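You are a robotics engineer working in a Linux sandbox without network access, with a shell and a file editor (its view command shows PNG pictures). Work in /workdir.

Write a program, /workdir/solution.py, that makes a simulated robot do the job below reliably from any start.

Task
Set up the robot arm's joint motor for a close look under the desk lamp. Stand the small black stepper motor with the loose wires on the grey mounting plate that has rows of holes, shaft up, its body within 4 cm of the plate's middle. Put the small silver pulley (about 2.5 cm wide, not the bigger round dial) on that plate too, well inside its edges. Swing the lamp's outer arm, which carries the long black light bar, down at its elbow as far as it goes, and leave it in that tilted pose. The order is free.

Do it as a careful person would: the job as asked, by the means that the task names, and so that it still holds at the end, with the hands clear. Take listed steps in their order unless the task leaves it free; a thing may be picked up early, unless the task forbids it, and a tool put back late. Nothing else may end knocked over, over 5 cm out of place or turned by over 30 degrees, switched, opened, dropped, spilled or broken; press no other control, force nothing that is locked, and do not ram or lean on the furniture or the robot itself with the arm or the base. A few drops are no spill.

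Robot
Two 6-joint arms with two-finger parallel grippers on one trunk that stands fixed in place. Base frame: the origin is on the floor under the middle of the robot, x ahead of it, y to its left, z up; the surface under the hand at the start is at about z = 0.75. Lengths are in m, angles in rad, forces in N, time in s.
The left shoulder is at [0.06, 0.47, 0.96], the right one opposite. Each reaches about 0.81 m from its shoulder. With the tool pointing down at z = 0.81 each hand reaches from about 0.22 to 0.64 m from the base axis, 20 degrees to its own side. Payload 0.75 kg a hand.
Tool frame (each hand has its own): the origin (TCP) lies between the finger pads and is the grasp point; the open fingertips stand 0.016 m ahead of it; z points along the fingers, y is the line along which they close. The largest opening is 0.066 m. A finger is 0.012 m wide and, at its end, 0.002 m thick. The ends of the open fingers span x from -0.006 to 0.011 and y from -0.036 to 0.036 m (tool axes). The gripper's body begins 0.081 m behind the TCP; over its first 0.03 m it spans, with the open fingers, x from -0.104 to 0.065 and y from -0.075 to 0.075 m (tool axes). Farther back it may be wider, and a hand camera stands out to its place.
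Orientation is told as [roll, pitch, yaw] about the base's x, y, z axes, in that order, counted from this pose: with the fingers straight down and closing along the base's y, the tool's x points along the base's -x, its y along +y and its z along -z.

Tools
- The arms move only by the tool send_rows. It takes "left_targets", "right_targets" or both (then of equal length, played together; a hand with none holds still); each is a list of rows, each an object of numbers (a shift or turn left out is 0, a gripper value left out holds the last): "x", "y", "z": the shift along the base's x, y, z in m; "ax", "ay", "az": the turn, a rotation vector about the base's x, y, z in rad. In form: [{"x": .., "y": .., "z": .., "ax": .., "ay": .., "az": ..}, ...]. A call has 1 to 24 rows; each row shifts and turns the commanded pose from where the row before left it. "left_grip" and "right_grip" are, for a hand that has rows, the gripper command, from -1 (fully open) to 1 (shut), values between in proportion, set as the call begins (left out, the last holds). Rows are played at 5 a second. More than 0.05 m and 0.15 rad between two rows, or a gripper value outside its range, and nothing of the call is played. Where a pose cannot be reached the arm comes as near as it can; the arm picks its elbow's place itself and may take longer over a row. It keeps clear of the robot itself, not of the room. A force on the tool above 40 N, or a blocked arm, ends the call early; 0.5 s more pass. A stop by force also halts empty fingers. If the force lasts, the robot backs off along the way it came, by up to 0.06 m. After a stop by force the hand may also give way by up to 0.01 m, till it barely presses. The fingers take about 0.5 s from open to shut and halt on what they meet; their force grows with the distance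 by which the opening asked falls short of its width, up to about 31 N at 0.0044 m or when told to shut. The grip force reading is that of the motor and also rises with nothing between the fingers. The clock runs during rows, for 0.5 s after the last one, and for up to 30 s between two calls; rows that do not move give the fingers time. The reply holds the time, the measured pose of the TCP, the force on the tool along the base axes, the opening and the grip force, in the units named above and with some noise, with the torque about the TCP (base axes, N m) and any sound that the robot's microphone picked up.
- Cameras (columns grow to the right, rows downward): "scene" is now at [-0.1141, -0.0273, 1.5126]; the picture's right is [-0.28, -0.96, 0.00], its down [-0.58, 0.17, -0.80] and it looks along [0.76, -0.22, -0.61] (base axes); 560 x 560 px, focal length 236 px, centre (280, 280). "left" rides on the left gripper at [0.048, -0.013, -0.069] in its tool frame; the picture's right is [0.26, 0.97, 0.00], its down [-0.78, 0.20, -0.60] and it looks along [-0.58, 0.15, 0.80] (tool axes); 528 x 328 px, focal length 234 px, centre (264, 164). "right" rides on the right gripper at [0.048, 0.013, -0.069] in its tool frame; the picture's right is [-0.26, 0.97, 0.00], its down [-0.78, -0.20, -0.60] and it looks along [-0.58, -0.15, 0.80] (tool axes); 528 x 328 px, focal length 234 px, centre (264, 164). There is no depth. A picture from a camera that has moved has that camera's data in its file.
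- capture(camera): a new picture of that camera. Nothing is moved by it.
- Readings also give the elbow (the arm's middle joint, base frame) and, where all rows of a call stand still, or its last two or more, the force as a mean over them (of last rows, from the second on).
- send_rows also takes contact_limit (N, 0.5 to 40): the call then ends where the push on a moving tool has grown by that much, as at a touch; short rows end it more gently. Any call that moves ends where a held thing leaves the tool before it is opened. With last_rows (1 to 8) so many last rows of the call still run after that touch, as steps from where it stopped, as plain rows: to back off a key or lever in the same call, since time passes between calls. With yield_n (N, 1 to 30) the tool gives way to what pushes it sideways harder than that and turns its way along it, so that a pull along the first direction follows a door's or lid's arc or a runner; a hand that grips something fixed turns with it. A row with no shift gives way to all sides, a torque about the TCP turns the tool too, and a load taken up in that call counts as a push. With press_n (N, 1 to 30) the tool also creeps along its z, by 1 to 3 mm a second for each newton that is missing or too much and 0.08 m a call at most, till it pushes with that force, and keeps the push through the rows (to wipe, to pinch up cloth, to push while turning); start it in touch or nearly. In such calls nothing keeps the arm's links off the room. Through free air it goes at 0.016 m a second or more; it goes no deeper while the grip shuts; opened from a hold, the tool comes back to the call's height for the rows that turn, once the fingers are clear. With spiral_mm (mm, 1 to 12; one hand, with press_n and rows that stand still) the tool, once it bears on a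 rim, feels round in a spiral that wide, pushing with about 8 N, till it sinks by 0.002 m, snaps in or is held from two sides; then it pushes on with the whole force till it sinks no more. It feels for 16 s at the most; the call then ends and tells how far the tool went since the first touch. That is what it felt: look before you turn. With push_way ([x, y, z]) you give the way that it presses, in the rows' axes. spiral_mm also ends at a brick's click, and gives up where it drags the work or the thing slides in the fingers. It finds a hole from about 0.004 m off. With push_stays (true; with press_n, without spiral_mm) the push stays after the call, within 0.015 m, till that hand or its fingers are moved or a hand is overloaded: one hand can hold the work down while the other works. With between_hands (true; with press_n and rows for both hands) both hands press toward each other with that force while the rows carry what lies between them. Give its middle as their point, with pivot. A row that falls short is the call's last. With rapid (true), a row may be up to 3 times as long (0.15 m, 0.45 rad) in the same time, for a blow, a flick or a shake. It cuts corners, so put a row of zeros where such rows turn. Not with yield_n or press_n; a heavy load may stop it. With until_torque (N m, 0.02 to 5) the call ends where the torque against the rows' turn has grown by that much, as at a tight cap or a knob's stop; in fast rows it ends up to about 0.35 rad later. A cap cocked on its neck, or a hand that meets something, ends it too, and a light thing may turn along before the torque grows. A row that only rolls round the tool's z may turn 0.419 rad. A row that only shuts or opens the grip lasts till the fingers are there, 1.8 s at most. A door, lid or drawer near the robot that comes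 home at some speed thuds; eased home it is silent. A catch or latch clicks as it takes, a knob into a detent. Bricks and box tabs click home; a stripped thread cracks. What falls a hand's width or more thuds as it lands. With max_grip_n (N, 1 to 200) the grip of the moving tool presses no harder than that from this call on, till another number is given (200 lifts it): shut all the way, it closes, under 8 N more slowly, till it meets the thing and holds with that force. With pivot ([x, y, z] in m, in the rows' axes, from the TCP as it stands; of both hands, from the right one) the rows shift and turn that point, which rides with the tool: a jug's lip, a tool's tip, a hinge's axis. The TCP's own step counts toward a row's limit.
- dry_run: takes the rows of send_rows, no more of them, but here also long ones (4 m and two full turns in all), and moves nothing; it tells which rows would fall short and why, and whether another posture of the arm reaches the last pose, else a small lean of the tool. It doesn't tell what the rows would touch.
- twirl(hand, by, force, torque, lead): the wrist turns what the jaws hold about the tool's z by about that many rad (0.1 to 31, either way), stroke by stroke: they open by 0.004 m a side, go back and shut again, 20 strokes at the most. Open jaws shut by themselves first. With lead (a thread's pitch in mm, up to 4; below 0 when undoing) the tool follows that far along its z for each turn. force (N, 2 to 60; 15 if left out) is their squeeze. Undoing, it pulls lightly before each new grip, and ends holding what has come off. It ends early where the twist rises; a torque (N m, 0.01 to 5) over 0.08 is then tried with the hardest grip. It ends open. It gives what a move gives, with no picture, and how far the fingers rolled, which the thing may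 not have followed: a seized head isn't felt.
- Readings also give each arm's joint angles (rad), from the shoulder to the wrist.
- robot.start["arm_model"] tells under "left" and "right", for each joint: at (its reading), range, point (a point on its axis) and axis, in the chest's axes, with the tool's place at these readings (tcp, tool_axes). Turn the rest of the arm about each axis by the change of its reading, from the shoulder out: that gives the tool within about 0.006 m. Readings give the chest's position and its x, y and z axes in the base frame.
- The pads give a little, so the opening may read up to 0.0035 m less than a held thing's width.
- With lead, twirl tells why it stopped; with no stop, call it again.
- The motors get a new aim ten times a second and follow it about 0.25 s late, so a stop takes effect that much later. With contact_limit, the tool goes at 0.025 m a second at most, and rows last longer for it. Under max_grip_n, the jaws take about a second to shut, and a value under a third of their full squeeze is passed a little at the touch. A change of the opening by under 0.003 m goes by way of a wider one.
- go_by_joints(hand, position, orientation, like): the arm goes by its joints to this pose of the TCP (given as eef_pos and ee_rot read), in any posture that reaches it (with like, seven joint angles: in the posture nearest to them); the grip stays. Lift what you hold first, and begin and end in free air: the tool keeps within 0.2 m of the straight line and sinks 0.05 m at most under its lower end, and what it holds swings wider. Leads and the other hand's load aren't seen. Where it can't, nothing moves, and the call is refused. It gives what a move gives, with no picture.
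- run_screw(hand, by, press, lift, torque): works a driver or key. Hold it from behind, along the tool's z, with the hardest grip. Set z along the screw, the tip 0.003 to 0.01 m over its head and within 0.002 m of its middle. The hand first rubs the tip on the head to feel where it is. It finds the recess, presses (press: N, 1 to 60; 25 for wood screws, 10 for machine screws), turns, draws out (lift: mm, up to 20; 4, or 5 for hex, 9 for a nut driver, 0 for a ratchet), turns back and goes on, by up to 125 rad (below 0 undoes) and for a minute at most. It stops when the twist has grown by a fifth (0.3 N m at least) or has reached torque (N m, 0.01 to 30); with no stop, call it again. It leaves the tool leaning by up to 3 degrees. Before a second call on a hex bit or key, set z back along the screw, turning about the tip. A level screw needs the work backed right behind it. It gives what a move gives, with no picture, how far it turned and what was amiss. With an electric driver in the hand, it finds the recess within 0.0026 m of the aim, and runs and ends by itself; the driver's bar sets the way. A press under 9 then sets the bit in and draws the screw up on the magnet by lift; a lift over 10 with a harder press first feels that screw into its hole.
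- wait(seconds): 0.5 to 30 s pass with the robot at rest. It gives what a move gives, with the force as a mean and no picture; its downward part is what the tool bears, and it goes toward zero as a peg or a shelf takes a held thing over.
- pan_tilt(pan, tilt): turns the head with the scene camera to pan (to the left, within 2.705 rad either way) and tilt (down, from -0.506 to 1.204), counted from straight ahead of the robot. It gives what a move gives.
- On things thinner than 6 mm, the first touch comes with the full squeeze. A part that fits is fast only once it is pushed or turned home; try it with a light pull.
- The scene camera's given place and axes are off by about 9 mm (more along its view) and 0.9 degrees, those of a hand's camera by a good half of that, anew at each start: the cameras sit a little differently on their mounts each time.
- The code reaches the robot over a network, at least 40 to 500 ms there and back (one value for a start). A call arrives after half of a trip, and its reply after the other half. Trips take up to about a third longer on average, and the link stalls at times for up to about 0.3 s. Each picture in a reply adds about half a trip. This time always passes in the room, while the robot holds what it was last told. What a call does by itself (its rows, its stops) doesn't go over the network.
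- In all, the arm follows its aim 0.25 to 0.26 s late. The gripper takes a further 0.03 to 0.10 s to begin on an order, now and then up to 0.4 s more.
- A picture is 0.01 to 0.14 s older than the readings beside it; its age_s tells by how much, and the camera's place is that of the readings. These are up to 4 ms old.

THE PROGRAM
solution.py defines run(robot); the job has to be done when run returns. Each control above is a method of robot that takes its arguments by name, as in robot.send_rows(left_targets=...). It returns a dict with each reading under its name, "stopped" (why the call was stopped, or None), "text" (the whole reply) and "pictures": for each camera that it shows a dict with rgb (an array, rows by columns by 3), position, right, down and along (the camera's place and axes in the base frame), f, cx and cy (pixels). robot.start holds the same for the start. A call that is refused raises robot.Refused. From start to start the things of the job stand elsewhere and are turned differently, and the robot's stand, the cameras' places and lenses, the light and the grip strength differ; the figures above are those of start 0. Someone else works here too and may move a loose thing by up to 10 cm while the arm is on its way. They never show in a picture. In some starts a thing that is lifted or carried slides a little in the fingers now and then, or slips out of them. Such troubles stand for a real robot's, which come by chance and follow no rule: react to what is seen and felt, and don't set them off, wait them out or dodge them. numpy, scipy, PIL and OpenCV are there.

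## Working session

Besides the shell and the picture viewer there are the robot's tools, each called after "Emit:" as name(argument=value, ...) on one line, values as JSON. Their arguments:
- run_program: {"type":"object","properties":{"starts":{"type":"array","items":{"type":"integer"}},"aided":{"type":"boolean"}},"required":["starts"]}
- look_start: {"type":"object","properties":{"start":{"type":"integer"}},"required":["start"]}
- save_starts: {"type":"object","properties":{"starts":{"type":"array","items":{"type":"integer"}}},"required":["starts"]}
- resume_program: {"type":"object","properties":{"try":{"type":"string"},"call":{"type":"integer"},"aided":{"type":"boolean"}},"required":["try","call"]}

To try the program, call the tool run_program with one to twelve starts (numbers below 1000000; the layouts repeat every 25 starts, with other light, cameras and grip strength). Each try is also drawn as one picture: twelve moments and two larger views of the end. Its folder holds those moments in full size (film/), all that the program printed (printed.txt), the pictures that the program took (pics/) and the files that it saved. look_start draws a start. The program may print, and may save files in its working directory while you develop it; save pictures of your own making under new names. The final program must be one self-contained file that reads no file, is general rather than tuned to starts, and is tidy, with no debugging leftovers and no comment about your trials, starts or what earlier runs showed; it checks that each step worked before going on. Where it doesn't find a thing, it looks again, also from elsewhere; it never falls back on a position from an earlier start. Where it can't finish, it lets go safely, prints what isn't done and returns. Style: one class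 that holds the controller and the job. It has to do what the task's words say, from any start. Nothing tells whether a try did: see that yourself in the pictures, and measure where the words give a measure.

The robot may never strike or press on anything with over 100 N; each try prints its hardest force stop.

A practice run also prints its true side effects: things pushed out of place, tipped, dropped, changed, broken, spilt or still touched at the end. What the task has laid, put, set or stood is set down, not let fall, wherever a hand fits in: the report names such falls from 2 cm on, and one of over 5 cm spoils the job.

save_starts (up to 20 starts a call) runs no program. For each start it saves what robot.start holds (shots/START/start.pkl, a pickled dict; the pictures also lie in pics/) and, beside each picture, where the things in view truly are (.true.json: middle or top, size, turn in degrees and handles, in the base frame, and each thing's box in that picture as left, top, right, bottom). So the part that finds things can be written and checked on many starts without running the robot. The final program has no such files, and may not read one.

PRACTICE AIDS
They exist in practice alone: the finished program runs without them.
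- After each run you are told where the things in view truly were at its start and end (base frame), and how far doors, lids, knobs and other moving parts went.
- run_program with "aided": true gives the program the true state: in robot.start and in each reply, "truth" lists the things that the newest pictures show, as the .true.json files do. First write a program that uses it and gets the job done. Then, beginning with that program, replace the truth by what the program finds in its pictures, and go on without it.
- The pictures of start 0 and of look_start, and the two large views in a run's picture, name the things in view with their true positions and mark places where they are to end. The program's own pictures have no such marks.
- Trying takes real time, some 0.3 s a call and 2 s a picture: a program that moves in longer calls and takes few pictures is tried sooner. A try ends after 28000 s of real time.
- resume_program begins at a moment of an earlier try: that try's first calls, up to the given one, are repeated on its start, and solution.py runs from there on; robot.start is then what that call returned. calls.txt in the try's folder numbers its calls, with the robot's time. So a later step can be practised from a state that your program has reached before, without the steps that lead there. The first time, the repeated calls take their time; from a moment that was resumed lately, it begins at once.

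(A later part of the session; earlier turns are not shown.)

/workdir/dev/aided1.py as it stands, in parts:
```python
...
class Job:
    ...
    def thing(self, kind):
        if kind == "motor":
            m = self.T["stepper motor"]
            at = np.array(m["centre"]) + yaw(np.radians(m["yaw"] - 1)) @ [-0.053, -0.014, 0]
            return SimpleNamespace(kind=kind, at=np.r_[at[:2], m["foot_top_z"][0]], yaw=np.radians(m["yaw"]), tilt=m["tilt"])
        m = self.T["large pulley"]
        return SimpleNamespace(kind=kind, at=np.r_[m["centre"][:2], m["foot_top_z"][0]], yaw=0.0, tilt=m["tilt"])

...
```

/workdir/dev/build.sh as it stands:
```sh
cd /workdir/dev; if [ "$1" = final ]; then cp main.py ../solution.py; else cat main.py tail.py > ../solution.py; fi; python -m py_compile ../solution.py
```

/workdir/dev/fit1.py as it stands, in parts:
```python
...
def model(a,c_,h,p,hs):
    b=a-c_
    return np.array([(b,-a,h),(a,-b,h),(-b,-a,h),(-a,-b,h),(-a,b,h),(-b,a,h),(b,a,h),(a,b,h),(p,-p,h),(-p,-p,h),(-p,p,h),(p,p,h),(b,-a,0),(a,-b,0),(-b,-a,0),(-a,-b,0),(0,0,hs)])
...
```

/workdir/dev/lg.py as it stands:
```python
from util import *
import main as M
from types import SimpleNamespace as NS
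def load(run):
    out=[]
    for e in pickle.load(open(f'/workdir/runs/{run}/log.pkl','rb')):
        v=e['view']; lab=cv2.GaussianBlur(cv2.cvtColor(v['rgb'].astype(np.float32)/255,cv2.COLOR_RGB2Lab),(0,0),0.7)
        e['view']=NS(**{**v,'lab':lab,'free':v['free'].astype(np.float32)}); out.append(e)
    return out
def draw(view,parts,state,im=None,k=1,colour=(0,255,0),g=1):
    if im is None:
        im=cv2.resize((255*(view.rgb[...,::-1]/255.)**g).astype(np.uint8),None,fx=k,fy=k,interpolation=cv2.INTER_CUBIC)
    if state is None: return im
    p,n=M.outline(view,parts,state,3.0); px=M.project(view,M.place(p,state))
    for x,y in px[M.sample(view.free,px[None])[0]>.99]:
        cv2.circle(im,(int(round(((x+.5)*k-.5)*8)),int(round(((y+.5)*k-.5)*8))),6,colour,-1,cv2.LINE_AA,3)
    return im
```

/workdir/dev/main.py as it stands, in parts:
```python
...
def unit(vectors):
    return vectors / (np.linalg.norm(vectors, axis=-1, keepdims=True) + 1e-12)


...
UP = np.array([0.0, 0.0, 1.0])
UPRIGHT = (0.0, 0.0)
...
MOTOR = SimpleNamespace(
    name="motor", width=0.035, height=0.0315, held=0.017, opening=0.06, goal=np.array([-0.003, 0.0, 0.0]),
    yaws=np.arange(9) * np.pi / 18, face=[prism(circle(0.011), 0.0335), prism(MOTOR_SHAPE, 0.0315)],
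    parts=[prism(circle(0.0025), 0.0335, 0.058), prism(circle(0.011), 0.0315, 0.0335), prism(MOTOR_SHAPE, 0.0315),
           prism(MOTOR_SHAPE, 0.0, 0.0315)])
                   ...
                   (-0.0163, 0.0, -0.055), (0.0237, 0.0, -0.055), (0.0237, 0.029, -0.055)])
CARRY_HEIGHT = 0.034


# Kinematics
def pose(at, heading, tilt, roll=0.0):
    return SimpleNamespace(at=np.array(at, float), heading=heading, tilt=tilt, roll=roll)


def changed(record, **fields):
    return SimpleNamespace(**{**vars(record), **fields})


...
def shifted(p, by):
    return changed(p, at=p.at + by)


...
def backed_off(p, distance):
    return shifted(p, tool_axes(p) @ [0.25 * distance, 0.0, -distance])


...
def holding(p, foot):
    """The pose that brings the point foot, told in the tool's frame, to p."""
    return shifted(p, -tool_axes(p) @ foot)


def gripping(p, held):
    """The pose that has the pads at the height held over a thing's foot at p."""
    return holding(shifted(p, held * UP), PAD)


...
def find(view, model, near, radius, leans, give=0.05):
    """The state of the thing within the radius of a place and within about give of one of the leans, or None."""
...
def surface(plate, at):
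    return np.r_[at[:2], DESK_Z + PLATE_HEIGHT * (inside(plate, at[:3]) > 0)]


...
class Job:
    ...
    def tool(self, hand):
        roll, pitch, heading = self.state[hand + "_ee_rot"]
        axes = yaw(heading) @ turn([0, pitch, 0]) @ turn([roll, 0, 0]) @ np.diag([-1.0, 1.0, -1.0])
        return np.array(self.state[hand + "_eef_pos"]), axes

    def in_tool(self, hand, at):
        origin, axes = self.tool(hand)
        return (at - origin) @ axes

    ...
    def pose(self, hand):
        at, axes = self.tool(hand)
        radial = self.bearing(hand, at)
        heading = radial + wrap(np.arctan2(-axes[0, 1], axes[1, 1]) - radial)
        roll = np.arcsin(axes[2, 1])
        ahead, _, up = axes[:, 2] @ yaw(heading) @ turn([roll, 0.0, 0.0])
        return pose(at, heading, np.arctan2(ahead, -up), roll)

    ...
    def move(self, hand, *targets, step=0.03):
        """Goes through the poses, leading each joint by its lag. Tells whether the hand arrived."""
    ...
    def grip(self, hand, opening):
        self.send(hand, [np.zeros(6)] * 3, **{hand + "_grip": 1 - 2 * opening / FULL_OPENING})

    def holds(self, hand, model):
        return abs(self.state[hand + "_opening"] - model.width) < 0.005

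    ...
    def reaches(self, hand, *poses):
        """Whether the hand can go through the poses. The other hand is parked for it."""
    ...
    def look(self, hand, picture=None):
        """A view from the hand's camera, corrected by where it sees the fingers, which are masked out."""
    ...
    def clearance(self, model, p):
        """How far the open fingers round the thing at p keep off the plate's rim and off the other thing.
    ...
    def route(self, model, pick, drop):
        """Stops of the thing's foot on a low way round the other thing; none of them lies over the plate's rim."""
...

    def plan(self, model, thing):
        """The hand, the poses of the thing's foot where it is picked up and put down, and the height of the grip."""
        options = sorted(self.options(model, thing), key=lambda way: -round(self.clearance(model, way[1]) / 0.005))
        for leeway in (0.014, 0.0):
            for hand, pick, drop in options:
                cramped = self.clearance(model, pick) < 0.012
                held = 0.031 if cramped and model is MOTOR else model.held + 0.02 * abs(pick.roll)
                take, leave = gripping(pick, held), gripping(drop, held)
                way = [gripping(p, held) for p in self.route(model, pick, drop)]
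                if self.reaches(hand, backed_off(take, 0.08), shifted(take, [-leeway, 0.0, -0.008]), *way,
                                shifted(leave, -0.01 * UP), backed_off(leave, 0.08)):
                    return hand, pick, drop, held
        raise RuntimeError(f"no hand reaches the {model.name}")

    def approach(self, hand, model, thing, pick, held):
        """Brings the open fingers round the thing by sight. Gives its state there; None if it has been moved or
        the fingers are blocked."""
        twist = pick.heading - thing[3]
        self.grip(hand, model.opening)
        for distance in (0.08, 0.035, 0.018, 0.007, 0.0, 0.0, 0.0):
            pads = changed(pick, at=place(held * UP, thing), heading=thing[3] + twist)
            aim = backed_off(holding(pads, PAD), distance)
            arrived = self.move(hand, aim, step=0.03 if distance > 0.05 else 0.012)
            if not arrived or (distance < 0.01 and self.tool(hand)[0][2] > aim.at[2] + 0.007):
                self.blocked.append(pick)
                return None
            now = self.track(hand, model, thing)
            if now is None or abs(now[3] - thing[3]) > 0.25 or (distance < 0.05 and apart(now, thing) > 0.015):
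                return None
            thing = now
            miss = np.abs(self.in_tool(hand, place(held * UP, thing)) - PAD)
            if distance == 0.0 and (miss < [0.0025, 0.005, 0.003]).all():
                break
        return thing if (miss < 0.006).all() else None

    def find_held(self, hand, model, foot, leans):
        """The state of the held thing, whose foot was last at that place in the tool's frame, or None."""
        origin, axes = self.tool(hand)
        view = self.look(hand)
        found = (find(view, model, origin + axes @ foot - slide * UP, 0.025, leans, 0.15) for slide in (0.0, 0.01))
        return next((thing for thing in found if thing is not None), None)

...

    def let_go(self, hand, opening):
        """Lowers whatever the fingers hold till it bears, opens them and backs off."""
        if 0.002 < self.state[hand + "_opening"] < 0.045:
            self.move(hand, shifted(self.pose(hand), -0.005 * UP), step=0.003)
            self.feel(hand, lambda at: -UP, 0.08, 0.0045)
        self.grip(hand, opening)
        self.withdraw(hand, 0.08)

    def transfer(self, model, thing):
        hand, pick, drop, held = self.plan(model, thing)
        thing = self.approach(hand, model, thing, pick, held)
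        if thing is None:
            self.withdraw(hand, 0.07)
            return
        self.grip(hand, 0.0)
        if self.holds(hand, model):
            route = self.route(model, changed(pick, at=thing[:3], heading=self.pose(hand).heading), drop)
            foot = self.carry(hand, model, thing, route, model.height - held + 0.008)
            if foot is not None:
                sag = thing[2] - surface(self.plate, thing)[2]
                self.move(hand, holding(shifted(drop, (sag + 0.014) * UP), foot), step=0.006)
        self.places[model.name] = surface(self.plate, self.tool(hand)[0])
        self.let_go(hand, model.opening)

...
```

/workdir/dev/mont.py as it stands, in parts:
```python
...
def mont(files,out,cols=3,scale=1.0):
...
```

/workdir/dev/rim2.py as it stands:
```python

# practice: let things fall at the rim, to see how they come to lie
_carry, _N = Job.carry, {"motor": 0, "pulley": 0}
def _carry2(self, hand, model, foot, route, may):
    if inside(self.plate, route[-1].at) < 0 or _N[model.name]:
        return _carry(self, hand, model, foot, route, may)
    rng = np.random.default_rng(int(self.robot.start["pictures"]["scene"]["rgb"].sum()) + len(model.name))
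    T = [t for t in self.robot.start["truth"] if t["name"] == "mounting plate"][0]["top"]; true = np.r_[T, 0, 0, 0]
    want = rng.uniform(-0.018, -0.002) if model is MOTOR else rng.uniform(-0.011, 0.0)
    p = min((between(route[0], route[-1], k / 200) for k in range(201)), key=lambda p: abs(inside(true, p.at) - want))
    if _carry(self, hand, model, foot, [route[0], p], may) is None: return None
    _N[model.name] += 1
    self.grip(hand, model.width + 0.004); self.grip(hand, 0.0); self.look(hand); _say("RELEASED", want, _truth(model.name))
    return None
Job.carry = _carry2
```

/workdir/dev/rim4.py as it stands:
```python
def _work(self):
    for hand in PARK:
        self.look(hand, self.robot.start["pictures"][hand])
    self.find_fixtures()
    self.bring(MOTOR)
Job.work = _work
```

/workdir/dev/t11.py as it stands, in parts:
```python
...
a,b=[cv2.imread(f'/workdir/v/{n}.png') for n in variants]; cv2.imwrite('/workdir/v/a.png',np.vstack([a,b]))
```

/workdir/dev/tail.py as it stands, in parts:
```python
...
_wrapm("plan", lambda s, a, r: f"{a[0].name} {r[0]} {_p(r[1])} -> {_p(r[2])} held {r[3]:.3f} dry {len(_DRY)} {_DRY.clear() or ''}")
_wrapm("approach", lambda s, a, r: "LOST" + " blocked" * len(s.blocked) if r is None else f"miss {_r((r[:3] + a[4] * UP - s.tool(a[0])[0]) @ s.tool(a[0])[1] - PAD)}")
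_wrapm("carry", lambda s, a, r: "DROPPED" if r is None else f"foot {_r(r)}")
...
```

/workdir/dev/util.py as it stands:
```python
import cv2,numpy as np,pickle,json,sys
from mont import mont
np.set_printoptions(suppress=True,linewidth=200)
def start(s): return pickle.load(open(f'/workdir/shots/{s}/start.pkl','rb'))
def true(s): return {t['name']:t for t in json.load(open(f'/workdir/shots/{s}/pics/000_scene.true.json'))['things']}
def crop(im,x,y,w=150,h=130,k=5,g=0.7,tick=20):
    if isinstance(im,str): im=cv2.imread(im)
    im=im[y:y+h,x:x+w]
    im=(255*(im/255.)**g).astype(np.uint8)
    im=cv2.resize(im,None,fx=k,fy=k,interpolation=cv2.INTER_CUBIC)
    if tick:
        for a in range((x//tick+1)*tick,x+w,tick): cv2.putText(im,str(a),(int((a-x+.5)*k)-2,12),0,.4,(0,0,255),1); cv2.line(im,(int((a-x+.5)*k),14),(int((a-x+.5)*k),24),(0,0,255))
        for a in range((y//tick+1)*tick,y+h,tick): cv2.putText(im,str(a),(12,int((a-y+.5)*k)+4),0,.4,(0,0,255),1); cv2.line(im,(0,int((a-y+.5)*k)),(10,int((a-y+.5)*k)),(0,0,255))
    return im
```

View /workdir/v/a.png

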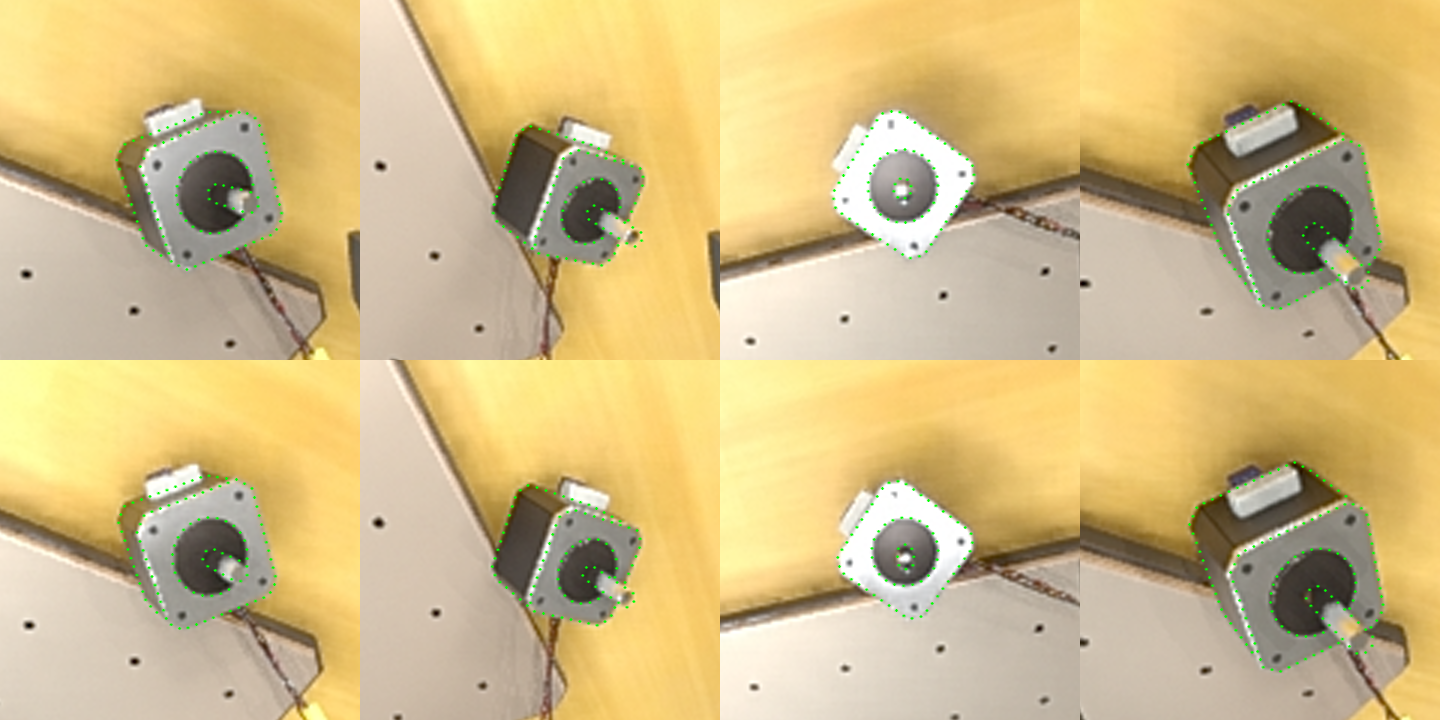

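Emit:
run_program(starts=[69], aided=true)

```text
start 69: the program ran to its end; ended at 212 s after 154 calls; force stops 0; side effects: stepper motor was let fall 3 cm into its place; picture: runs/020_start69/film.png
truly, at the start (base frame, m): stepper motor middle [0.428, 0.082, 0.766], turned 110.0 degrees; mounting plate top [0.626, -0.097, 0.766], turned -90.0 degrees; large pulley middle [0.477, -0.221, 0.757], turned 157.0 degrees; lamp head middle [0.559, -0.298, 1.253], turned to -25.0 degrees (shut -25.0, open 25.0); bolt middle [0.3, -0.62, 0.759], turned -10.0 degrees; nut middle [0.375, -0.615, 0.754], turned -90.0 degrees; bolt middle [0.29, -0.655, 0.759], turned 7.0 degrees; steel parts dish middle [0.36, 0.66, 0.771], turned -90.0 degrees; nut middle [0.385, -0.645, 0.754], turned -70.0 degrees
truly, at the end (base frame, m): stepper motor middle [0.659, -0.053, 0.782], turned 24.0 degrees; mounting plate top [0.626, -0.097, 0.766], turned -90.0 degrees; large pulley middle [0.477, -0.221, 0.757], turned 157.0 degrees; lamp head middle [0.559, -0.298, 1.253], turned to -25.0 degrees (shut -25.0, open 25.0); bolt middle [0.3, -0.62, 0.759], turned -10.0 degrees; bolt middle [0.29, -0.655, 0.759], turned 7.0 degrees; nut middle [0.375, -0.615, 0.754], turned -90.0 degrees; steel parts dish middle [0.36, 0.66, 0.771], turned -90.0 degrees; run switch middle [0.367, -0.711, 0.794], turned to -22.0 degrees (shut -22.0, open 22.0); washer middle [0.42, -0.62, 0.751], turned -90.0 degrees; washer middle [0.44, -0.65, 0.751], turned -90.0 degrees; motor test jig middle [0.385, -0.76, 0.78], turned -90.0 degrees; test disc middle [0.385, -0.8, 0.822], turned to -0.0 degrees (shut 0.0, open 360.0); supply lead middle [0.57, -0.631, 0.753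]; supply lead middle [0.612, -0.616, 0.753]
truly, parts that move: lamp head turns from -25 (shut) to 25 (open) degrees: -25 at the start, -25 to -25 on the way, -25 at the end; kitchen scale tare button slides from 0 (shut) to 2 (open) mm: -0 at the start, -0 to -0 on the way, -0 at the end; test disc turns from 0 (shut) to 360 (open) degrees: -0 at the start, -0 to -0 on the way, -0 at the end; motor shaft turns from 0 (shut) to 360 (open) degrees: 0 at the start, -1.2 to 12.7 on the way, 11.4 at the end; function key slides from 0 (shut) to 4 (open) mm: -0 at the start, -0 to -0 on the way, -0 at the end; alt key slides from 0 (shut) to 4 (open) mm: -0 at the start, -0 to -0 on the way, -0 at the end; space key slides from 0 (shut) to 4 (open) mm: -0 at the start, -0 to -0 on the way, -0 at the end; letter v key slides from 0 (shut) to 4 (open) mm: -0 at the start, -0 to -0 on the way, -0 at the end
Not done: pulley, motor, lamp
```

```bash
cd /workdir; awk '$1>88' runs/020_start69/dbg.txt | cut -c1-150 | head -70
```

```text
  89.6 grip ('right', 0.0) 0.0348
  91.0 move r [412, 39, 802] h1.03 t0.45 e[-2, -1, -9] F[0.2, 0.0, -10.1] o0.0348 
  91.0   find motor near [413, 38, 768] -> [413, 39, 768, 1010, -37, -25] sup 0.81 true ([407, 37, 774], 55.0, 1)
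  92.7 move r [412, 38, 802] h1.03 t0.45 e[0, -1, -2] F[-0.9, -0.6, -11.3] o0.0348 
  92.7   find motor near [415, 39, 775] -> [416, 39, 775, 1010, -26, -28] sup 0.81 true ([411, 37, 782], 55.0, 0)
  96.1 move r [516, -24, 802] h0.83 t0.45 e[1, -1, 7] F[-20.4, -18.5, 0.7] o0.0348 
  96.1   find motor near [522, -24, 783] -> [522, -24, 783, 826, -25, -35] sup 0.77 true ([516, -25, 789], 44.0, 0)
  96.1 carry foot [8, -2, 24]
  98.4 grip ('right', 0.03900000000000001) 0.0388
  99.9 grip ('right', 0.0) 0.0
  99.9 RELEASED -0.002129544921957688 ([503, -32, 741], 32.0, 28)
 102.0 grip ('right', 0.06) 0.0604
 103.9 move r [484, -64, 873] h0.84 t0.47 e[-1, 0, -1] F[16.8, 17.8, -3.0] o0.0604 
 105.4 move r [482, -60, 894] h0.77 t0.15 e[-1, 0, 1] F[-19.3, -20.0, -3.0] o0.0604 
 105.4   find motor near [519, -24, 750] -> [518, -30, 752, 587, 24, -488] sup 0.73 true ([503, -32, 741], 32.0, 28)
 105.4 plan motor right [518, -30, 752] h0.59 t0.45 -> [624, -86, 766] h0.65 t0.45 held 0.031 dry 0 
 113.0 grip ('right', 0.06) 0.0604
 114.3 move r [456, -62, 852] h0.59 t0.45 e[2, 0, -2] F[15.6, 16.0, -5.3] o0.0604 
 114.3   find motor near [518, -30, 752] -> [519, -27, 753, 634, 15, -505] sup 0.59 true ([503, -32, 741], 32.0, 28)
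 116.6 move r [482, -43, 817] h0.63 t0.45 e[-1, -1, 2] F[-14.3, -13.7, 3.4] o0.0604 
 116.6   find motor near [519, -27, 753] -> [520, -28, 754, 601, 4, -527] sup 0.63 true ([503, -32, 741], 32.0, 28)
 118.4 move r [491, -37, 804] h0.60 t0.45 e[0, -2, -2] F[-16.3, -16.8, 2.9] o0.0604 
 118.4   find motor near [520, -28, 754] -> [520, -28, 754, 595, 5, -530] sup 0.65 true ([503, -32, 741], 32.0, 28)
 120.1 move r [497, -33, 796] h0.59 t0.45 e[0, -1, 0] F[-17.1, -17.4, 3.1] o0.0604 
 120.1   find motor near [520, -28, 754] -> [520, -29, 755, 594, 0, -523] sup 0.65 true ([503, -32, 741], 32.0, 28)
 121.8 move r [501, -32, 790] h0.59 t0.45 e[1, 0, 0] F[-15.3, -17.2, 4.6] o0.0604 
 121.8   find motor near [520, -29, 755] -> [520, -29, 755, 595, -1, -528] sup 0.67 true ([503, -32, 741], 32.0, 28)
 121.8 approach miss [-13, -8, 1]
 124.6 grip ('right', 0.0) 0.0374
 125.9 move r [502, -31, 825] h0.59 t0.45 e[-4, -1, -7] F[-3.9, -2.1, -8.4] o0.0367 
 125.9   find motor near [516, -30, 781] -> None sup 0.34 true ([499, -26, 744], 31.0, 23)
 125.9   find motor near [516, -30, 771] -> None sup 0.37 true ([499, -26, 744], 31.0, 23)
 125.9 carry DROPPED
 125.9 STOPPED stopped in row 1 (right hand): the held thing left the tool; the commanded pose is now the measured one
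 128.1 move r [499, -32, 813] h0.60 t0.43 e[2, 1, 10] F[5.0, 5.8, 0.4] o0.0 FAILED
 131.1 feel True [500, -32, 823] [-0.2] Fz 2.4 -> [500, -31, 823]
 132.8 grip ('right', 0.06) 0.0599
 134.8 move r [457, -61, 888] h0.60 t0.44 e[-2, 0, -15] F[14.7, 15.8, -3.8] o0.0599 
 136.3 move r [462, -69, 894] h0.78 t0.15 e[-1, 0, 2] F[-18.5, -17.2, -3.0] o0.0599 
 136.3   find motor near [499, -32, 750] -> [513, -22, 751, 559, 41, -452] sup 0.71 true ([499, -27, 742], 31.0, 24)
 136.3 plan motor right [513, -22, 751] h0.56 t0.45 -> [624, -86, 766] h0.65 t0.45 held 0.031 dry 0 
 144.6 grip ('right', 0.06) 0.0599
 146.1 move r [451, -54, 851] h0.56 t0.45 e[-2, 1, -2] F[15.9, 16.1, -4.0] o0.0599 
 146.1   find motor near [513, -22, 751] -> [514, -21, 751, 597, 20, -455] sup 0.63 true ([499, -27, 742], 31.0, 24)
 148.5 move r [478, -37, 816] h0.60 t0.45 e[1, 0, 2] F[-16.0, -16.2, 1.8] o0.0599 
 148.5   find motor near [514, -21, 751] -> [515, -22, 752, 590, 13, -457] sup 0.63 true ([499, -27, 742], 31.0, 24)
 150.5 move r [487, -32, 804] h0.59 t0.45 e[-1, -2, -2] F[-15.9, -16.8, 2.8] o0.0599 
 150.5   find motor near [515, -22, 752] -> [514, -23, 753, 590, -3, -444] sup 0.68 true ([499, -27, 742], 31.0, 24)
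 152.2 move r [493, -28, 795] h0.59 t0.45 e[0, 0, -1] F[-17.6, -17.8, 3.0] o0.0599 
 152.2   find motor near [514, -23, 753] -> [514, -24, 753, 587, -6, -434] sup 0.68 true ([499, -27, 742], 31.0, 24)
 154.0 move r [497, -26, 790] h0.59 t0.45 e[1, 1, 1] F[-13.9, -13.2, 4.5] o0.0599 
 154.0   find motor near [514, -24, 753] -> [514, -24, 753, 589, 4, -445] sup 0.68 true ([499, -27, 742], 31.0, 24)
 154.0 approach miss [-9, -7, 3]
 156.2 grip ('right', 0.0) 0.0369
 157.8 move r [499, -23, 826] h0.58 t0.45 e[-1, -2, -6] F[-3.6, -5.5, -4.5] o0.0041 
 157.8 carry DROPPED
 159.1 move r [498, -26, 816] h0.58 t0.44 e[1, 4, 5] F[-4.6, -4.8, 4.6] o0.0044 
 163.4 feel True [499, -22, 820] [0.3, 0.0] Fz 10.3 -> [498, -20, 820]
 165.1 grip ('right', 0.06) 0.0604
 167.0 move r [453, -50, 880] h0.59 t0.45 e[2, 2, 2] F[15.1, 17.0, -3.7] o0.0604 
 168.6 move r [462, -62, 894] h0.79 t0.15 e[0, 0, 2] F[-19.0, -18.7, -3.9] o0.0604 
 168.6   find motor near [498, -26, 750] -> [517, -7, 740, 297, 71, -440] sup 0.58 true ([499, -14, 749], 17.0, 9)
 168.6 plan motor right [517, -7, 740] h0.30 t0.45 -> [624, -86, 766] h0.65 t0.45 held 0.031 dry 0 
 175.8 grip ('right', 0.06) 0.0604
 177.5 move r [449, -26, 840] h0.30 t0.45 e[-1, 1, 0] F[3.6, 5.1, 5.5] o0.0604 
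 177.5   find motor near [517, -7, 740] -> [519, -9, 744, 354, 62, -361] sup 0.54 true ([499, -14, 749], 17.0, 9)
 179.7 move r [482, -21, 810] h0.35 t0.45 e[0, -1, 0] F[-15.4, -17.9, 3.8] o0.0604 
 179.7   find motor near [519, -9, 744] -> [509, -12, 747, 381, 41, -239] sup 0.71 true ([499, -14, 749], 17.0, 9)
 181.4 move r [487, -20, 800] h0.38 t0.45 e[1, 0, 0] F[-13.3, -14.5, 2.8] o0.0604 
 181.4   find motor near [509, -12, 747] -> [509, -13, 747, 375, 33, -220] sup 0.72 true ([499, -14, 749], 17.0, 9)
```

```bash
cd /workdir; awk '$1>182' runs/020_start69/dbg.txt | cut -c1-150 | head -70; export OMP_NUM_THREADS=1; cd dev; python - <<'EOF'
from lg import *
from main import *
L=load('020_start69')
ims=[]
for e in [e for e in L if e['kind']=='motor' and round(e['t']) in (122,126,154,186,189,190,191,192,193,194,195)][:9]:
    v=e['view']; st=e['state']
    im=draw(v,MOTOR.parts,st,k=2,g=.6); cv2.putText(im,str(round(e['t'])),(230,90),0,1,(0,0,255),2)
    ims.append(im[50:600,200:900])
mont(ims,'/workdir/v/a.png',3,0.7)
EOF
```

```text
 183.0 move r [494, -17, 792] h0.38 t0.45 e[-1, 0, -1] F[-17.8, -20.0, 2.9] o0.0604 
 183.0   find motor near [509, -13, 747] -> [508, -13, 747, 364, 28, -200] sup 0.73 true ([499, -14, 749], 17.0, 9)
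 184.7 move r [498, -15, 786] h0.36 t0.45 e[0, -1, 0] F[-16.9, -20.3, 2.6] o0.0604 
 184.7   find motor near [508, -13, 747] -> [508, -13, 747, 365, 29, -197] sup 0.69 true ([499, -14, 749], 17.0, 9)
 184.7 approach miss [-5, -1, 2]
 187.1 grip ('right', 0.0) 0.0347
 188.4 move r [499, -15, 821] h0.36 t0.45 e[-1, -1, -9] F[-2.6, -3.7, -10.6] o0.0347 
 188.4   find motor near [507, -15, 771] -> [508, -15, 771, 382, 51, -176] sup 0.64 true ([498, -17, 774], 18.0, 8)
 190.0 move r [497, -15, 821] h0.36 t0.45 e[0, 0, 0] F[21.4, 25.1, -6.4] o0.0347 
 190.0   find motor near [508, -13, 781] -> [507, -13, 781, 368, 55, -182] sup 0.7 true ([497, -15, 784], 17.0, 9)
 192.5 move r [556, -53, 821] h0.50 t0.45 e[0, 1, 7] F[-23.3, -21.1, 0.2] o0.0347 
 192.5   find motor near [566, -48, 788] -> [566, -48, 788, 497, 89, -173] sup 0.66 true ([557, -51, 789], 25.0, 10)
 195.4 move r [615, -90, 821] h0.65 t0.45 e[-2, 1, 1] F[-30.1, -20.4, 1.5] o0.0039 
 195.4 carry DROPPED
 196.5 move r [613, -89, 817] h0.66 t0.45 e[4, 2, 4] F[19.9, 13.6, 8.5] o0.0043 
 199.6 feel True [617, -87, 821] [-0.1] Fz 9.1 -> [618, -87, 822]
 201.6 grip ('right', 0.06) 0.0597
 203.6 move r [573, -120, 877] h0.66 t0.45 e[1, 3, 2] F[24.0, 17.0, -1.7] o0.0597 
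 204.9 move r [556, -129, 901] h0.60 t0.30 e[0, 0, 2] F[-8.3, -6.8, -6.9] o0.0597 
 204.9   find motor near [613, -89, 766] -> [622, -83, 757, 508, -5, -34] sup 0.65 true ([616, -87, 766], 24.0, 0)
 211.3 move r [270, -500, 980] h0.00 t0.00 e[-2, 1, 4] F[13.1, -0.1, 2.7] o0.0597 
 211.3   spots motor [[616, -73, 766], [388, 621, 750], [473, -209, 750]] plate [627, -86, 766, -1]
 211.3 confirm motor True plate [632, -96, 766, -1] true [0.626, -0.097, 0.766]
 211.3 bring motor True
```

View /workdir/v/a.png

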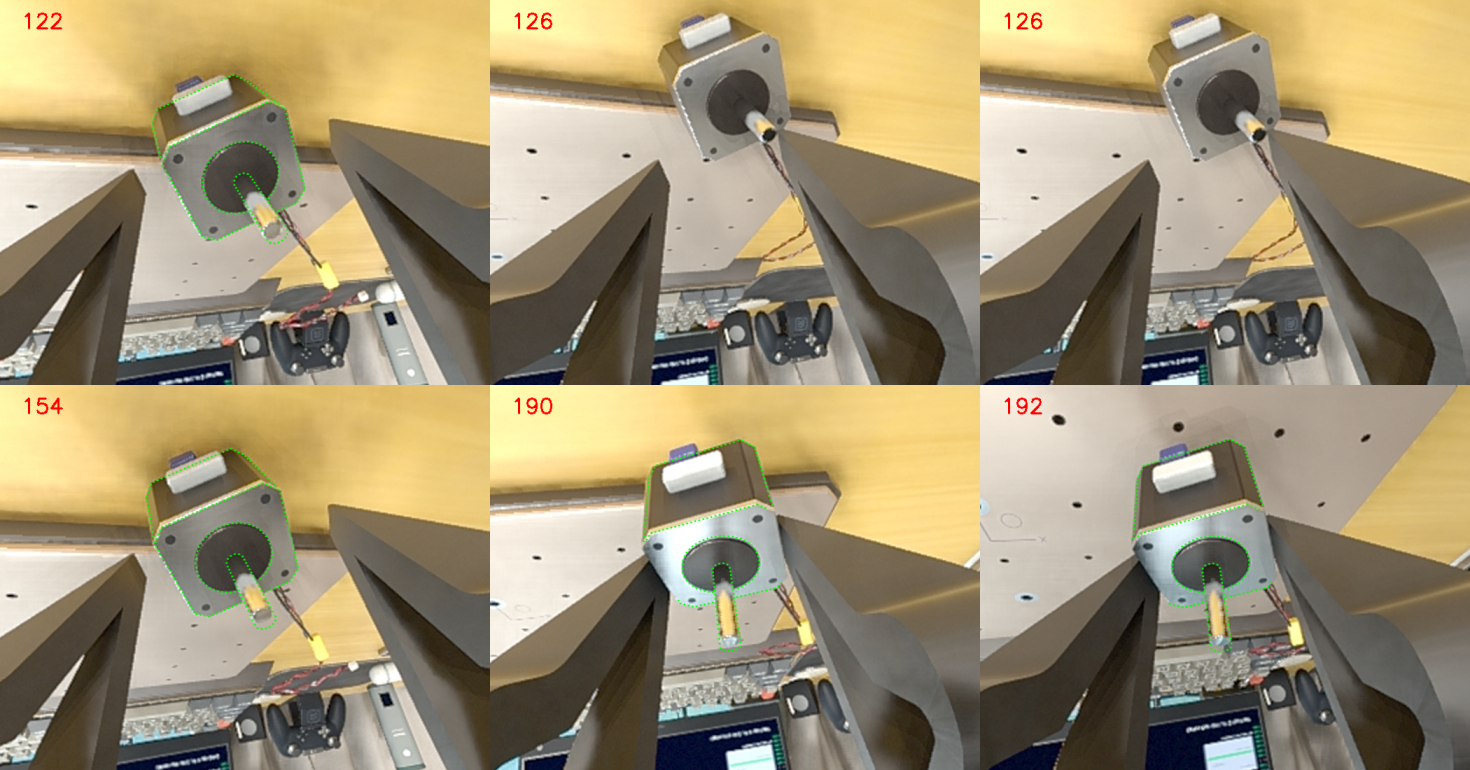

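```bash
cd /workdir/dev; python - <<'EOF'
s=open('main.py').read()
def rep(a,b,n=1):
    global s
    assert s.count(a)==n,(a,s.count(a)); s=s.replace(a,b)
rep("CARRY_HEIGHT = 0.034\n","CARRY_HEIGHT = 0.034\nHIGH_GRIP = 0.031\n")
a=s.index("    def plan("); b=s.index("    def approach(")
s=s[:a]+'''    def plan(self, model, thing):
        """The hand, the poses of the thing's foot where it is picked up and put down, and the height of the grip.
        A motor with no room beside it is gripped high, and only drawn a little way along its own level."""
        options = sorted(self.options(model, thing), key=lambda way: -round(self.clearance(model, way[1]) / 0.005))
        for leeway in (0.014, 0.0):
            for hand, pick, drop in options:
                held, stops = model.held + 0.02 * abs(pick.roll), self.route(model, pick, drop)
                if model is MOTOR and self.clearance(model, pick) < 0.012:
                    if drop.at[2] != surface(self.plate, pick.at)[2]:
                        continue
                    held, stops = HIGH_GRIP, []
                    drop = changed(pick, at=surface(self.plate, pick.at + 0.05 * unit(drop.at - pick.at)))
                take, leave = gripping(pick, held), gripping(drop, held)
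                if self.reaches(hand, backed_off(take, 0.08), shifted(take, [-leeway, 0.0, -0.008]),
                                *(gripping(p, held) for p in stops), shifted(leave, -0.01 * UP), backed_off(leave, 0.08)):
                    return hand, pick, drop, held
        raise RuntimeError(f"no hand reaches the {model.name}")

'''+s[b:]
a=s.index("    def find_held("); b=s.index("    def let_go(")
s=s[:a]+'''    def foot_in_hand(self, hand, model, foot):
        """Where the held thing's foot is now seen in the tool's frame, or None."""
        origin, axes = self.tool(hand)
        view = self.look(hand)
        for slide in (0.0, 0.01):
            now = find(view, model, origin + axes @ foot - slide * UP, 0.025, [UPRIGHT], 0.15)
            if now is not None:
                return self.in_tool(hand, now[:3])
        return None

    def carry(self, hand, model, foot, route, may_slide):
        """Carries the thing, looking after each leg how it sits. Gives its foot in the tool's frame, or None if it
        has slid too far or is gone."""
        first = foot
        for p in route:
            for _ in range(3):
                arrived = self.move(hand, holding(p, foot), step=0.015)
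                foot = self.foot_in_hand(hand, model, foot) if self.holds(hand, model) else None
                if foot is None or np.linalg.norm(foot - first) > may_slide:
                    return None
                origin, axes = self.tool(hand)
                if arrived and (origin + axes @ foot)[2] > p.at[2] - 0.007:
                    break
            if not arrived:
                return None
        return foot

'''+s[b:]
rep('''            route = self.route(model, changed(pick, at=thing[:3], heading=self.pose(hand).heading), drop)
            foot = self.carry(hand, model, thing, route, model.height - held + 0.008)
''','''            pick = changed(pick, at=thing[:3], heading=self.pose(hand).heading)
            stops = [] if held == HIGH_GRIP else self.route(model, pick, drop)
            foot = self.carry(hand, model, self.in_tool(hand, thing[:3]), stops, model.height - held + 0.008)
''')
open('main.py','w').write(s)
EOF
sed -i 's/if inside(self.plate, route\[-1\].at) < 0 or/if not route or inside(self.plate, route[-1].at) < 0 or/' rim2.py
sed -i 's/miss {_r((r\[:3\] + a\[4\] \* UP - /miss {_r((place(a[4] * UP, r) - /' tail.py
cat main.py tail.py rim2.py rim4.py > ../solution.py; python -m py_compile ../solution.py
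```

```text
(no output)
```

Emit:
run_program(starts=[69,55], aided=true)

```text
start 69: the program ran to its end; ended at 211 s after 141 calls; force stops 0; side effects: none; picture: runs/021_start69/film.png
truly, at the start (base frame, m): stepper motor middle [0.428, 0.082, 0.766], turned 110.0 degrees; mounting plate top [0.626, -0.097, 0.766], turned -90.0 degrees; large pulley middle [0.477, -0.221, 0.757], turned 157.0 degrees; lamp head middle [0.559, -0.298, 1.253], turned to -25.0 degrees (shut -25.0, open 25.0); bolt middle [0.3, -0.62, 0.759], turned -10.0 degrees; nut middle [0.375, -0.615, 0.754], turned -90.0 degrees; bolt middle [0.29, -0.655, 0.759], turned 7.0 degrees; steel parts dish middle [0.36, 0.66, 0.771], turned -90.0 degrees; nut middle [0.385, -0.645, 0.754], turned -70.0 degrees
truly, at the end (base frame, m): stepper motor middle [0.656, -0.044, 0.782], turned 34.0 degrees; mounting plate top [0.626, -0.097, 0.766], turned -90.0 degrees; large pulley middle [0.477, -0.221, 0.757], turned 157.0 degrees; lamp head middle [0.559, -0.298, 1.253], turned to -25.0 degrees (shut -25.0, open 25.0); bolt middle [0.3, -0.62, 0.759], turned -10.0 degrees; bolt middle [0.29, -0.655, 0.759], turned 7.0 degrees; nut middle [0.375, -0.615, 0.754], turned -90.0 degrees; steel parts dish middle [0.36, 0.66, 0.771], turned -90.0 degrees; run switch middle [0.367, -0.711, 0.794], turned to -22.0 degrees (shut -22.0, open 22.0); washer middle [0.42, -0.62, 0.751], turned -90.0 degrees; washer middle [0.44, -0.65, 0.751], turned -90.0 degrees; motor test jig middle [0.385, -0.76, 0.78], turned -90.0 degrees; test disc middle [0.385, -0.8, 0.822], turned to -0.0 degrees (shut 0.0, open 360.0); supply lead middle [0.57, -0.631, 0.753]; supply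 lead middle [0.612, -0.616, 0.753]
truly, parts that move: lamp head turns from -25 (shut) to 25 (open) degrees: -25 at the start, -25 to -25 on the way, -25 at the end; kitchen scale tare button slides from 0 (shut) to 2 (open) mm: -0 at the start, -0 to -0 on the way, -0 at the end; test disc turns from 0 (shut) to 360 (open) degrees: -0 at the start, -0 to -0 on the way, -0 at the end; motor shaft turns from 0 (shut) to 360 (open) degrees: 0 at the start, 0 to 0 on the way, -0 at the end; function key slides from 0 (shut) to 4 (open) mm: -0 at the start, -0 to -0 on the way, -0 at the end; alt key slides from 0 (shut) to 4 (open) mm: -0 at the start, -0 to -0 on the way, -0 at the end; space key slides from 0 (shut) to 4 (open) mm: -0 at the start, -0 to -0 on the way, -0 at the end; letter v key slides from 0 (shut) to 4 (open) mm: -0 at the start, -0 to -0 on the way, -0 at the end
Not done: pulley, motor, lamp

start 55: the program ran to its end; ended at 165 s after 128 calls; force stops 0; side effects: none; picture: runs/021_start55/film.png
truly, at the start (base frame, m): stepper motor middle [0.326, 0.137, 0.766], turned 73.0 degrees; mounting plate top [0.626, -0.097, 0.766], turned -90.0 degrees; large pulley middle [0.345, -0.177, 0.757], turned -114.0 degrees; lamp head middle [0.559, -0.298, 1.253], turned to -25.0 degrees (shut -25.0, open 25.0); bolt middle [0.3, -0.62, 0.759], turned -10.0 degrees; nut middle [0.375, -0.615, 0.754], turned -90.0 degrees; steel parts dish middle [0.36, 0.66, 0.771], turned -90.0 degrees; bolt middle [0.29, -0.655, 0.759], turned 7.0 degrees
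truly, at the end (base frame, m): stepper motor middle [0.663, -0.063, 0.782], turned 34.0 degrees; mounting plate top [0.626, -0.097, 0.766], turned -90.0 degrees; large pulley middle [0.345, -0.177, 0.757], turned -114.0 degrees; lamp head middle [0.559, -0.298, 1.253], turned to -25.0 degrees (shut -25.0, open 25.0); bolt middle [0.3, -0.62, 0.759], turned -10.0 degrees; bolt middle [0.29, -0.655, 0.759], turned 7.0 degrees; nut middle [0.375, -0.615, 0.754], turned -90.0 degrees; steel parts dish middle [0.36, 0.66, 0.771], turned -90.0 degrees; run switch middle [0.367, -0.711, 0.794], turned to -22.0 degrees (shut -22.0, open 22.0); washer middle [0.42, -0.62, 0.751], turned -90.0 degrees; washer middle [0.44, -0.65, 0.751], turned -90.0 degrees; motor test jig middle [0.385, -0.76, 0.78], turned -90.0 degrees; test disc middle [0.385, -0.8, 0.822], turned to -0.0 degrees (shut 0.0, open 360.0); supply lead middle [0.57, -0.631, 0.753]; supply lead middle [0.612, -0.616, 0.753]; kitchen scale middle [0.37, 0.86, 0.759], turned -90.0 degrees
truly, parts that move: lamp head turns from -25 (shut) to 25 (open) degrees: -25 at the start, -25 to -25 on the way, -25 at the end; kitchen scale tare button slides from 0 (shut) to 2 (open) mm: -0 at the start, -0 to -0 on the way, -0 at the end; test disc turns from 0 (shut) to 360 (open) degrees: -0 at the start, -0 to -0 on the way, -0 at the end; motor shaft turns from 0 (shut) to 360 (open) degrees: 0 at the start, 0 to 0 on the way, -0 at the end; ctrl key slides from 0 (shut) to 4 (open) mm: -0 at the start, -0 to -0 on the way, -0 at the end; function key slides from 0 (shut) to 4 (open) mm: -0 at the start, -0 to -0 on the way, -0 at the end; space key slides from 0 (shut) to 4 (open) mm: -0 at the start, -0 to -0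 on the way, -0 at the end; right alt key slides from 0 (shut) to 4 (open) mm: -0 at the start, -0 to -0 on the way, -0 at the end
Not done: pulley, motor, lamp
```

```bash
cd /workdir; for s in 69 55; do echo == $s; sed -n '/RELEASED/,$p' runs/021_start$s/dbg.txt | grep -E "RELEASED|plan|approach|carry|feel|grip.*0\.0\)|STOP|FAIL|bring|near.*(750|766)\] ->" | cut -c1-150; done
```

```text
== 69
 123.2 RELEASED -0.002129544921957688 ([499, -10, 744], 19.0, 25)
 128.7   find motor near [517, -10, 750] -> [513, -7, 750, 385, 36, -446] sup 0.74 true ([499, -10, 744], 19.0, 25)
 128.7 plan motor right [513, -7, 750] h0.38 t0.30 -> [468, 14, 750] h0.38 t0.30 held 0.031 dry 0 
 137.3   find motor near [513, -7, 750] -> [515, -6, 752, 402, 26, -470] sup 0.62 true ([499, -10, 744], 19.0, 25)
 145.1 approach miss [2, -2, 1]
 148.1 grip ('right', 0.0) 0.0362
 148.1 carry foot [-2, -8, 41]
 157.3 feel True [449, 11, 793] [0.3, 2.2, 0.5] Fz 6.2 -> [450, 12, 790]
 162.4   find motor near [449, 11, 750] -> [459, 15, 741, 417, 4, -87] sup 0.68 true ([453, 12, 749], 19.0, 6)
 162.4 plan motor right [459, 15, 741] h0.42 t0.45 -> [624, -86, 766] h0.65 t0.45 held 0.017 dry 0 
 177.1 approach miss [0, 0, 0]
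 179.5 grip ('right', 0.0) 0.0346
 186.8 carry foot [9, -1, 34]
 198.0 feel True [618, -86, 805] [1.8, 2.3, 3.5, -0.2, 0.4] Fz 7.9 -> [620, -84, 796]
 202.9   find motor near [618, -88, 766] -> [625, -81, 757, 655, -6, -35] sup 0.64 true ([619, -85, 766], 34.0, 0)
 210.3 bring motor True
== 55
  45.6 RELEASED -0.014732794210770547 ([504, -42, 737], 50.0, 28)
  50.3   find motor near [508, -41, 750] -> [515, -43, 752, 906, -127, -498] sup 0.55 true ([503, -41, 736], 51.0, 30)
  50.3 plan motor right [515, -43, 752] h0.91 t0.15 -> [475, -12, 750] h0.91 t0.15 held 0.031 dry 0 
  68.2 approach miss [0, 2, 0]
  70.1 grip ('right', 0.0) 0.0389
  70.1 carry foot [1, -15, 37]
  77.4 feel True [459, -10, 792] [0.2, 0.3] Fz 7.4 -> [460, -8, 791]
  81.9   find motor near [456, -13, 750] -> [469, -12, 741, 831, -46, -11] sup 0.67 true ([462, -8, 750], 47.0, 0)
  81.9 plan motor right [469, -12, 741] h0.83 t0.45 -> [625, -121, 766] h0.60 t0.45 held 0.017 dry 0 
  95.7 approach miss [0, -1, 1]
  97.6 grip ('right', 0.0) 0.0344
 105.4 carry foot [6, -2, 25]
 113.8 feel True [623, -123, 797] [3.7, 3.6, 3.1, -0.2] Fz 5.1 -> [624, -122, 787]
 118.5   find motor near [622, -123, 766] -> [634, -127, 758, 594, -8, -53] sup 0.61 true ([628, -124, 766], 32.0, 0)
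 125.4 plan motor right [634, -127, 758] h0.59 t0.45 -> [629, -102, 766] h0.62 t0.45 held 0.017 dry 0 
 137.7 approach miss [0, 2, 0]
 139.7 grip ('right', 0.0) 0.0346
 143.9 carry foot [8, -2, 25]
 152.7 feel True [623, -103, 793] [1.8, 3.0, 1.6, 0.0] Fz 8.4 -> [624, -100, 787]
 157.1   find motor near [624, -103, 766] -> [633, -103, 756, 634, -11, -60] sup 0.56 true ([626, -104, 766], 34.0, 0)
 164.9 bring motor True
```

```bash
cd /workdir/dev; sed -i 's/if drop.at\[2\] != surface(self.plate, pick.at)\[2\]:/if abs(drop.at[2] - surface(self.plate, pick.at)[2]) > 0.01:/' main.py; sh build.sh; cat > chk.py <<'EOF'
import sys,glob,re
for d in sorted(glob.glob(f'/workdir/runs/{sys.argv[1]}_start*'),key=lambda d:int(d.split('start')[-1])):
    L=open(d+'/dbg.txt').read().split('\n')
    c=lambda w:sum(w in l for l in L)
    print(d[14:],'plans',c(' plan '),'drop',c('DROPPED'),'lost',c('LOST'),'blocked',c('blocked'),'failed',c('FAILED'),'stop',c('STOPPED'),'short',c('SHORT'),'false',c(' False'),'lamp',c('swing_lamp'))
EOF
ls ../runs/021_start55
```

```text
calls.txt
dbg.txt
film
film.png
log.pkl
pics
printed.txt
solution.py
```

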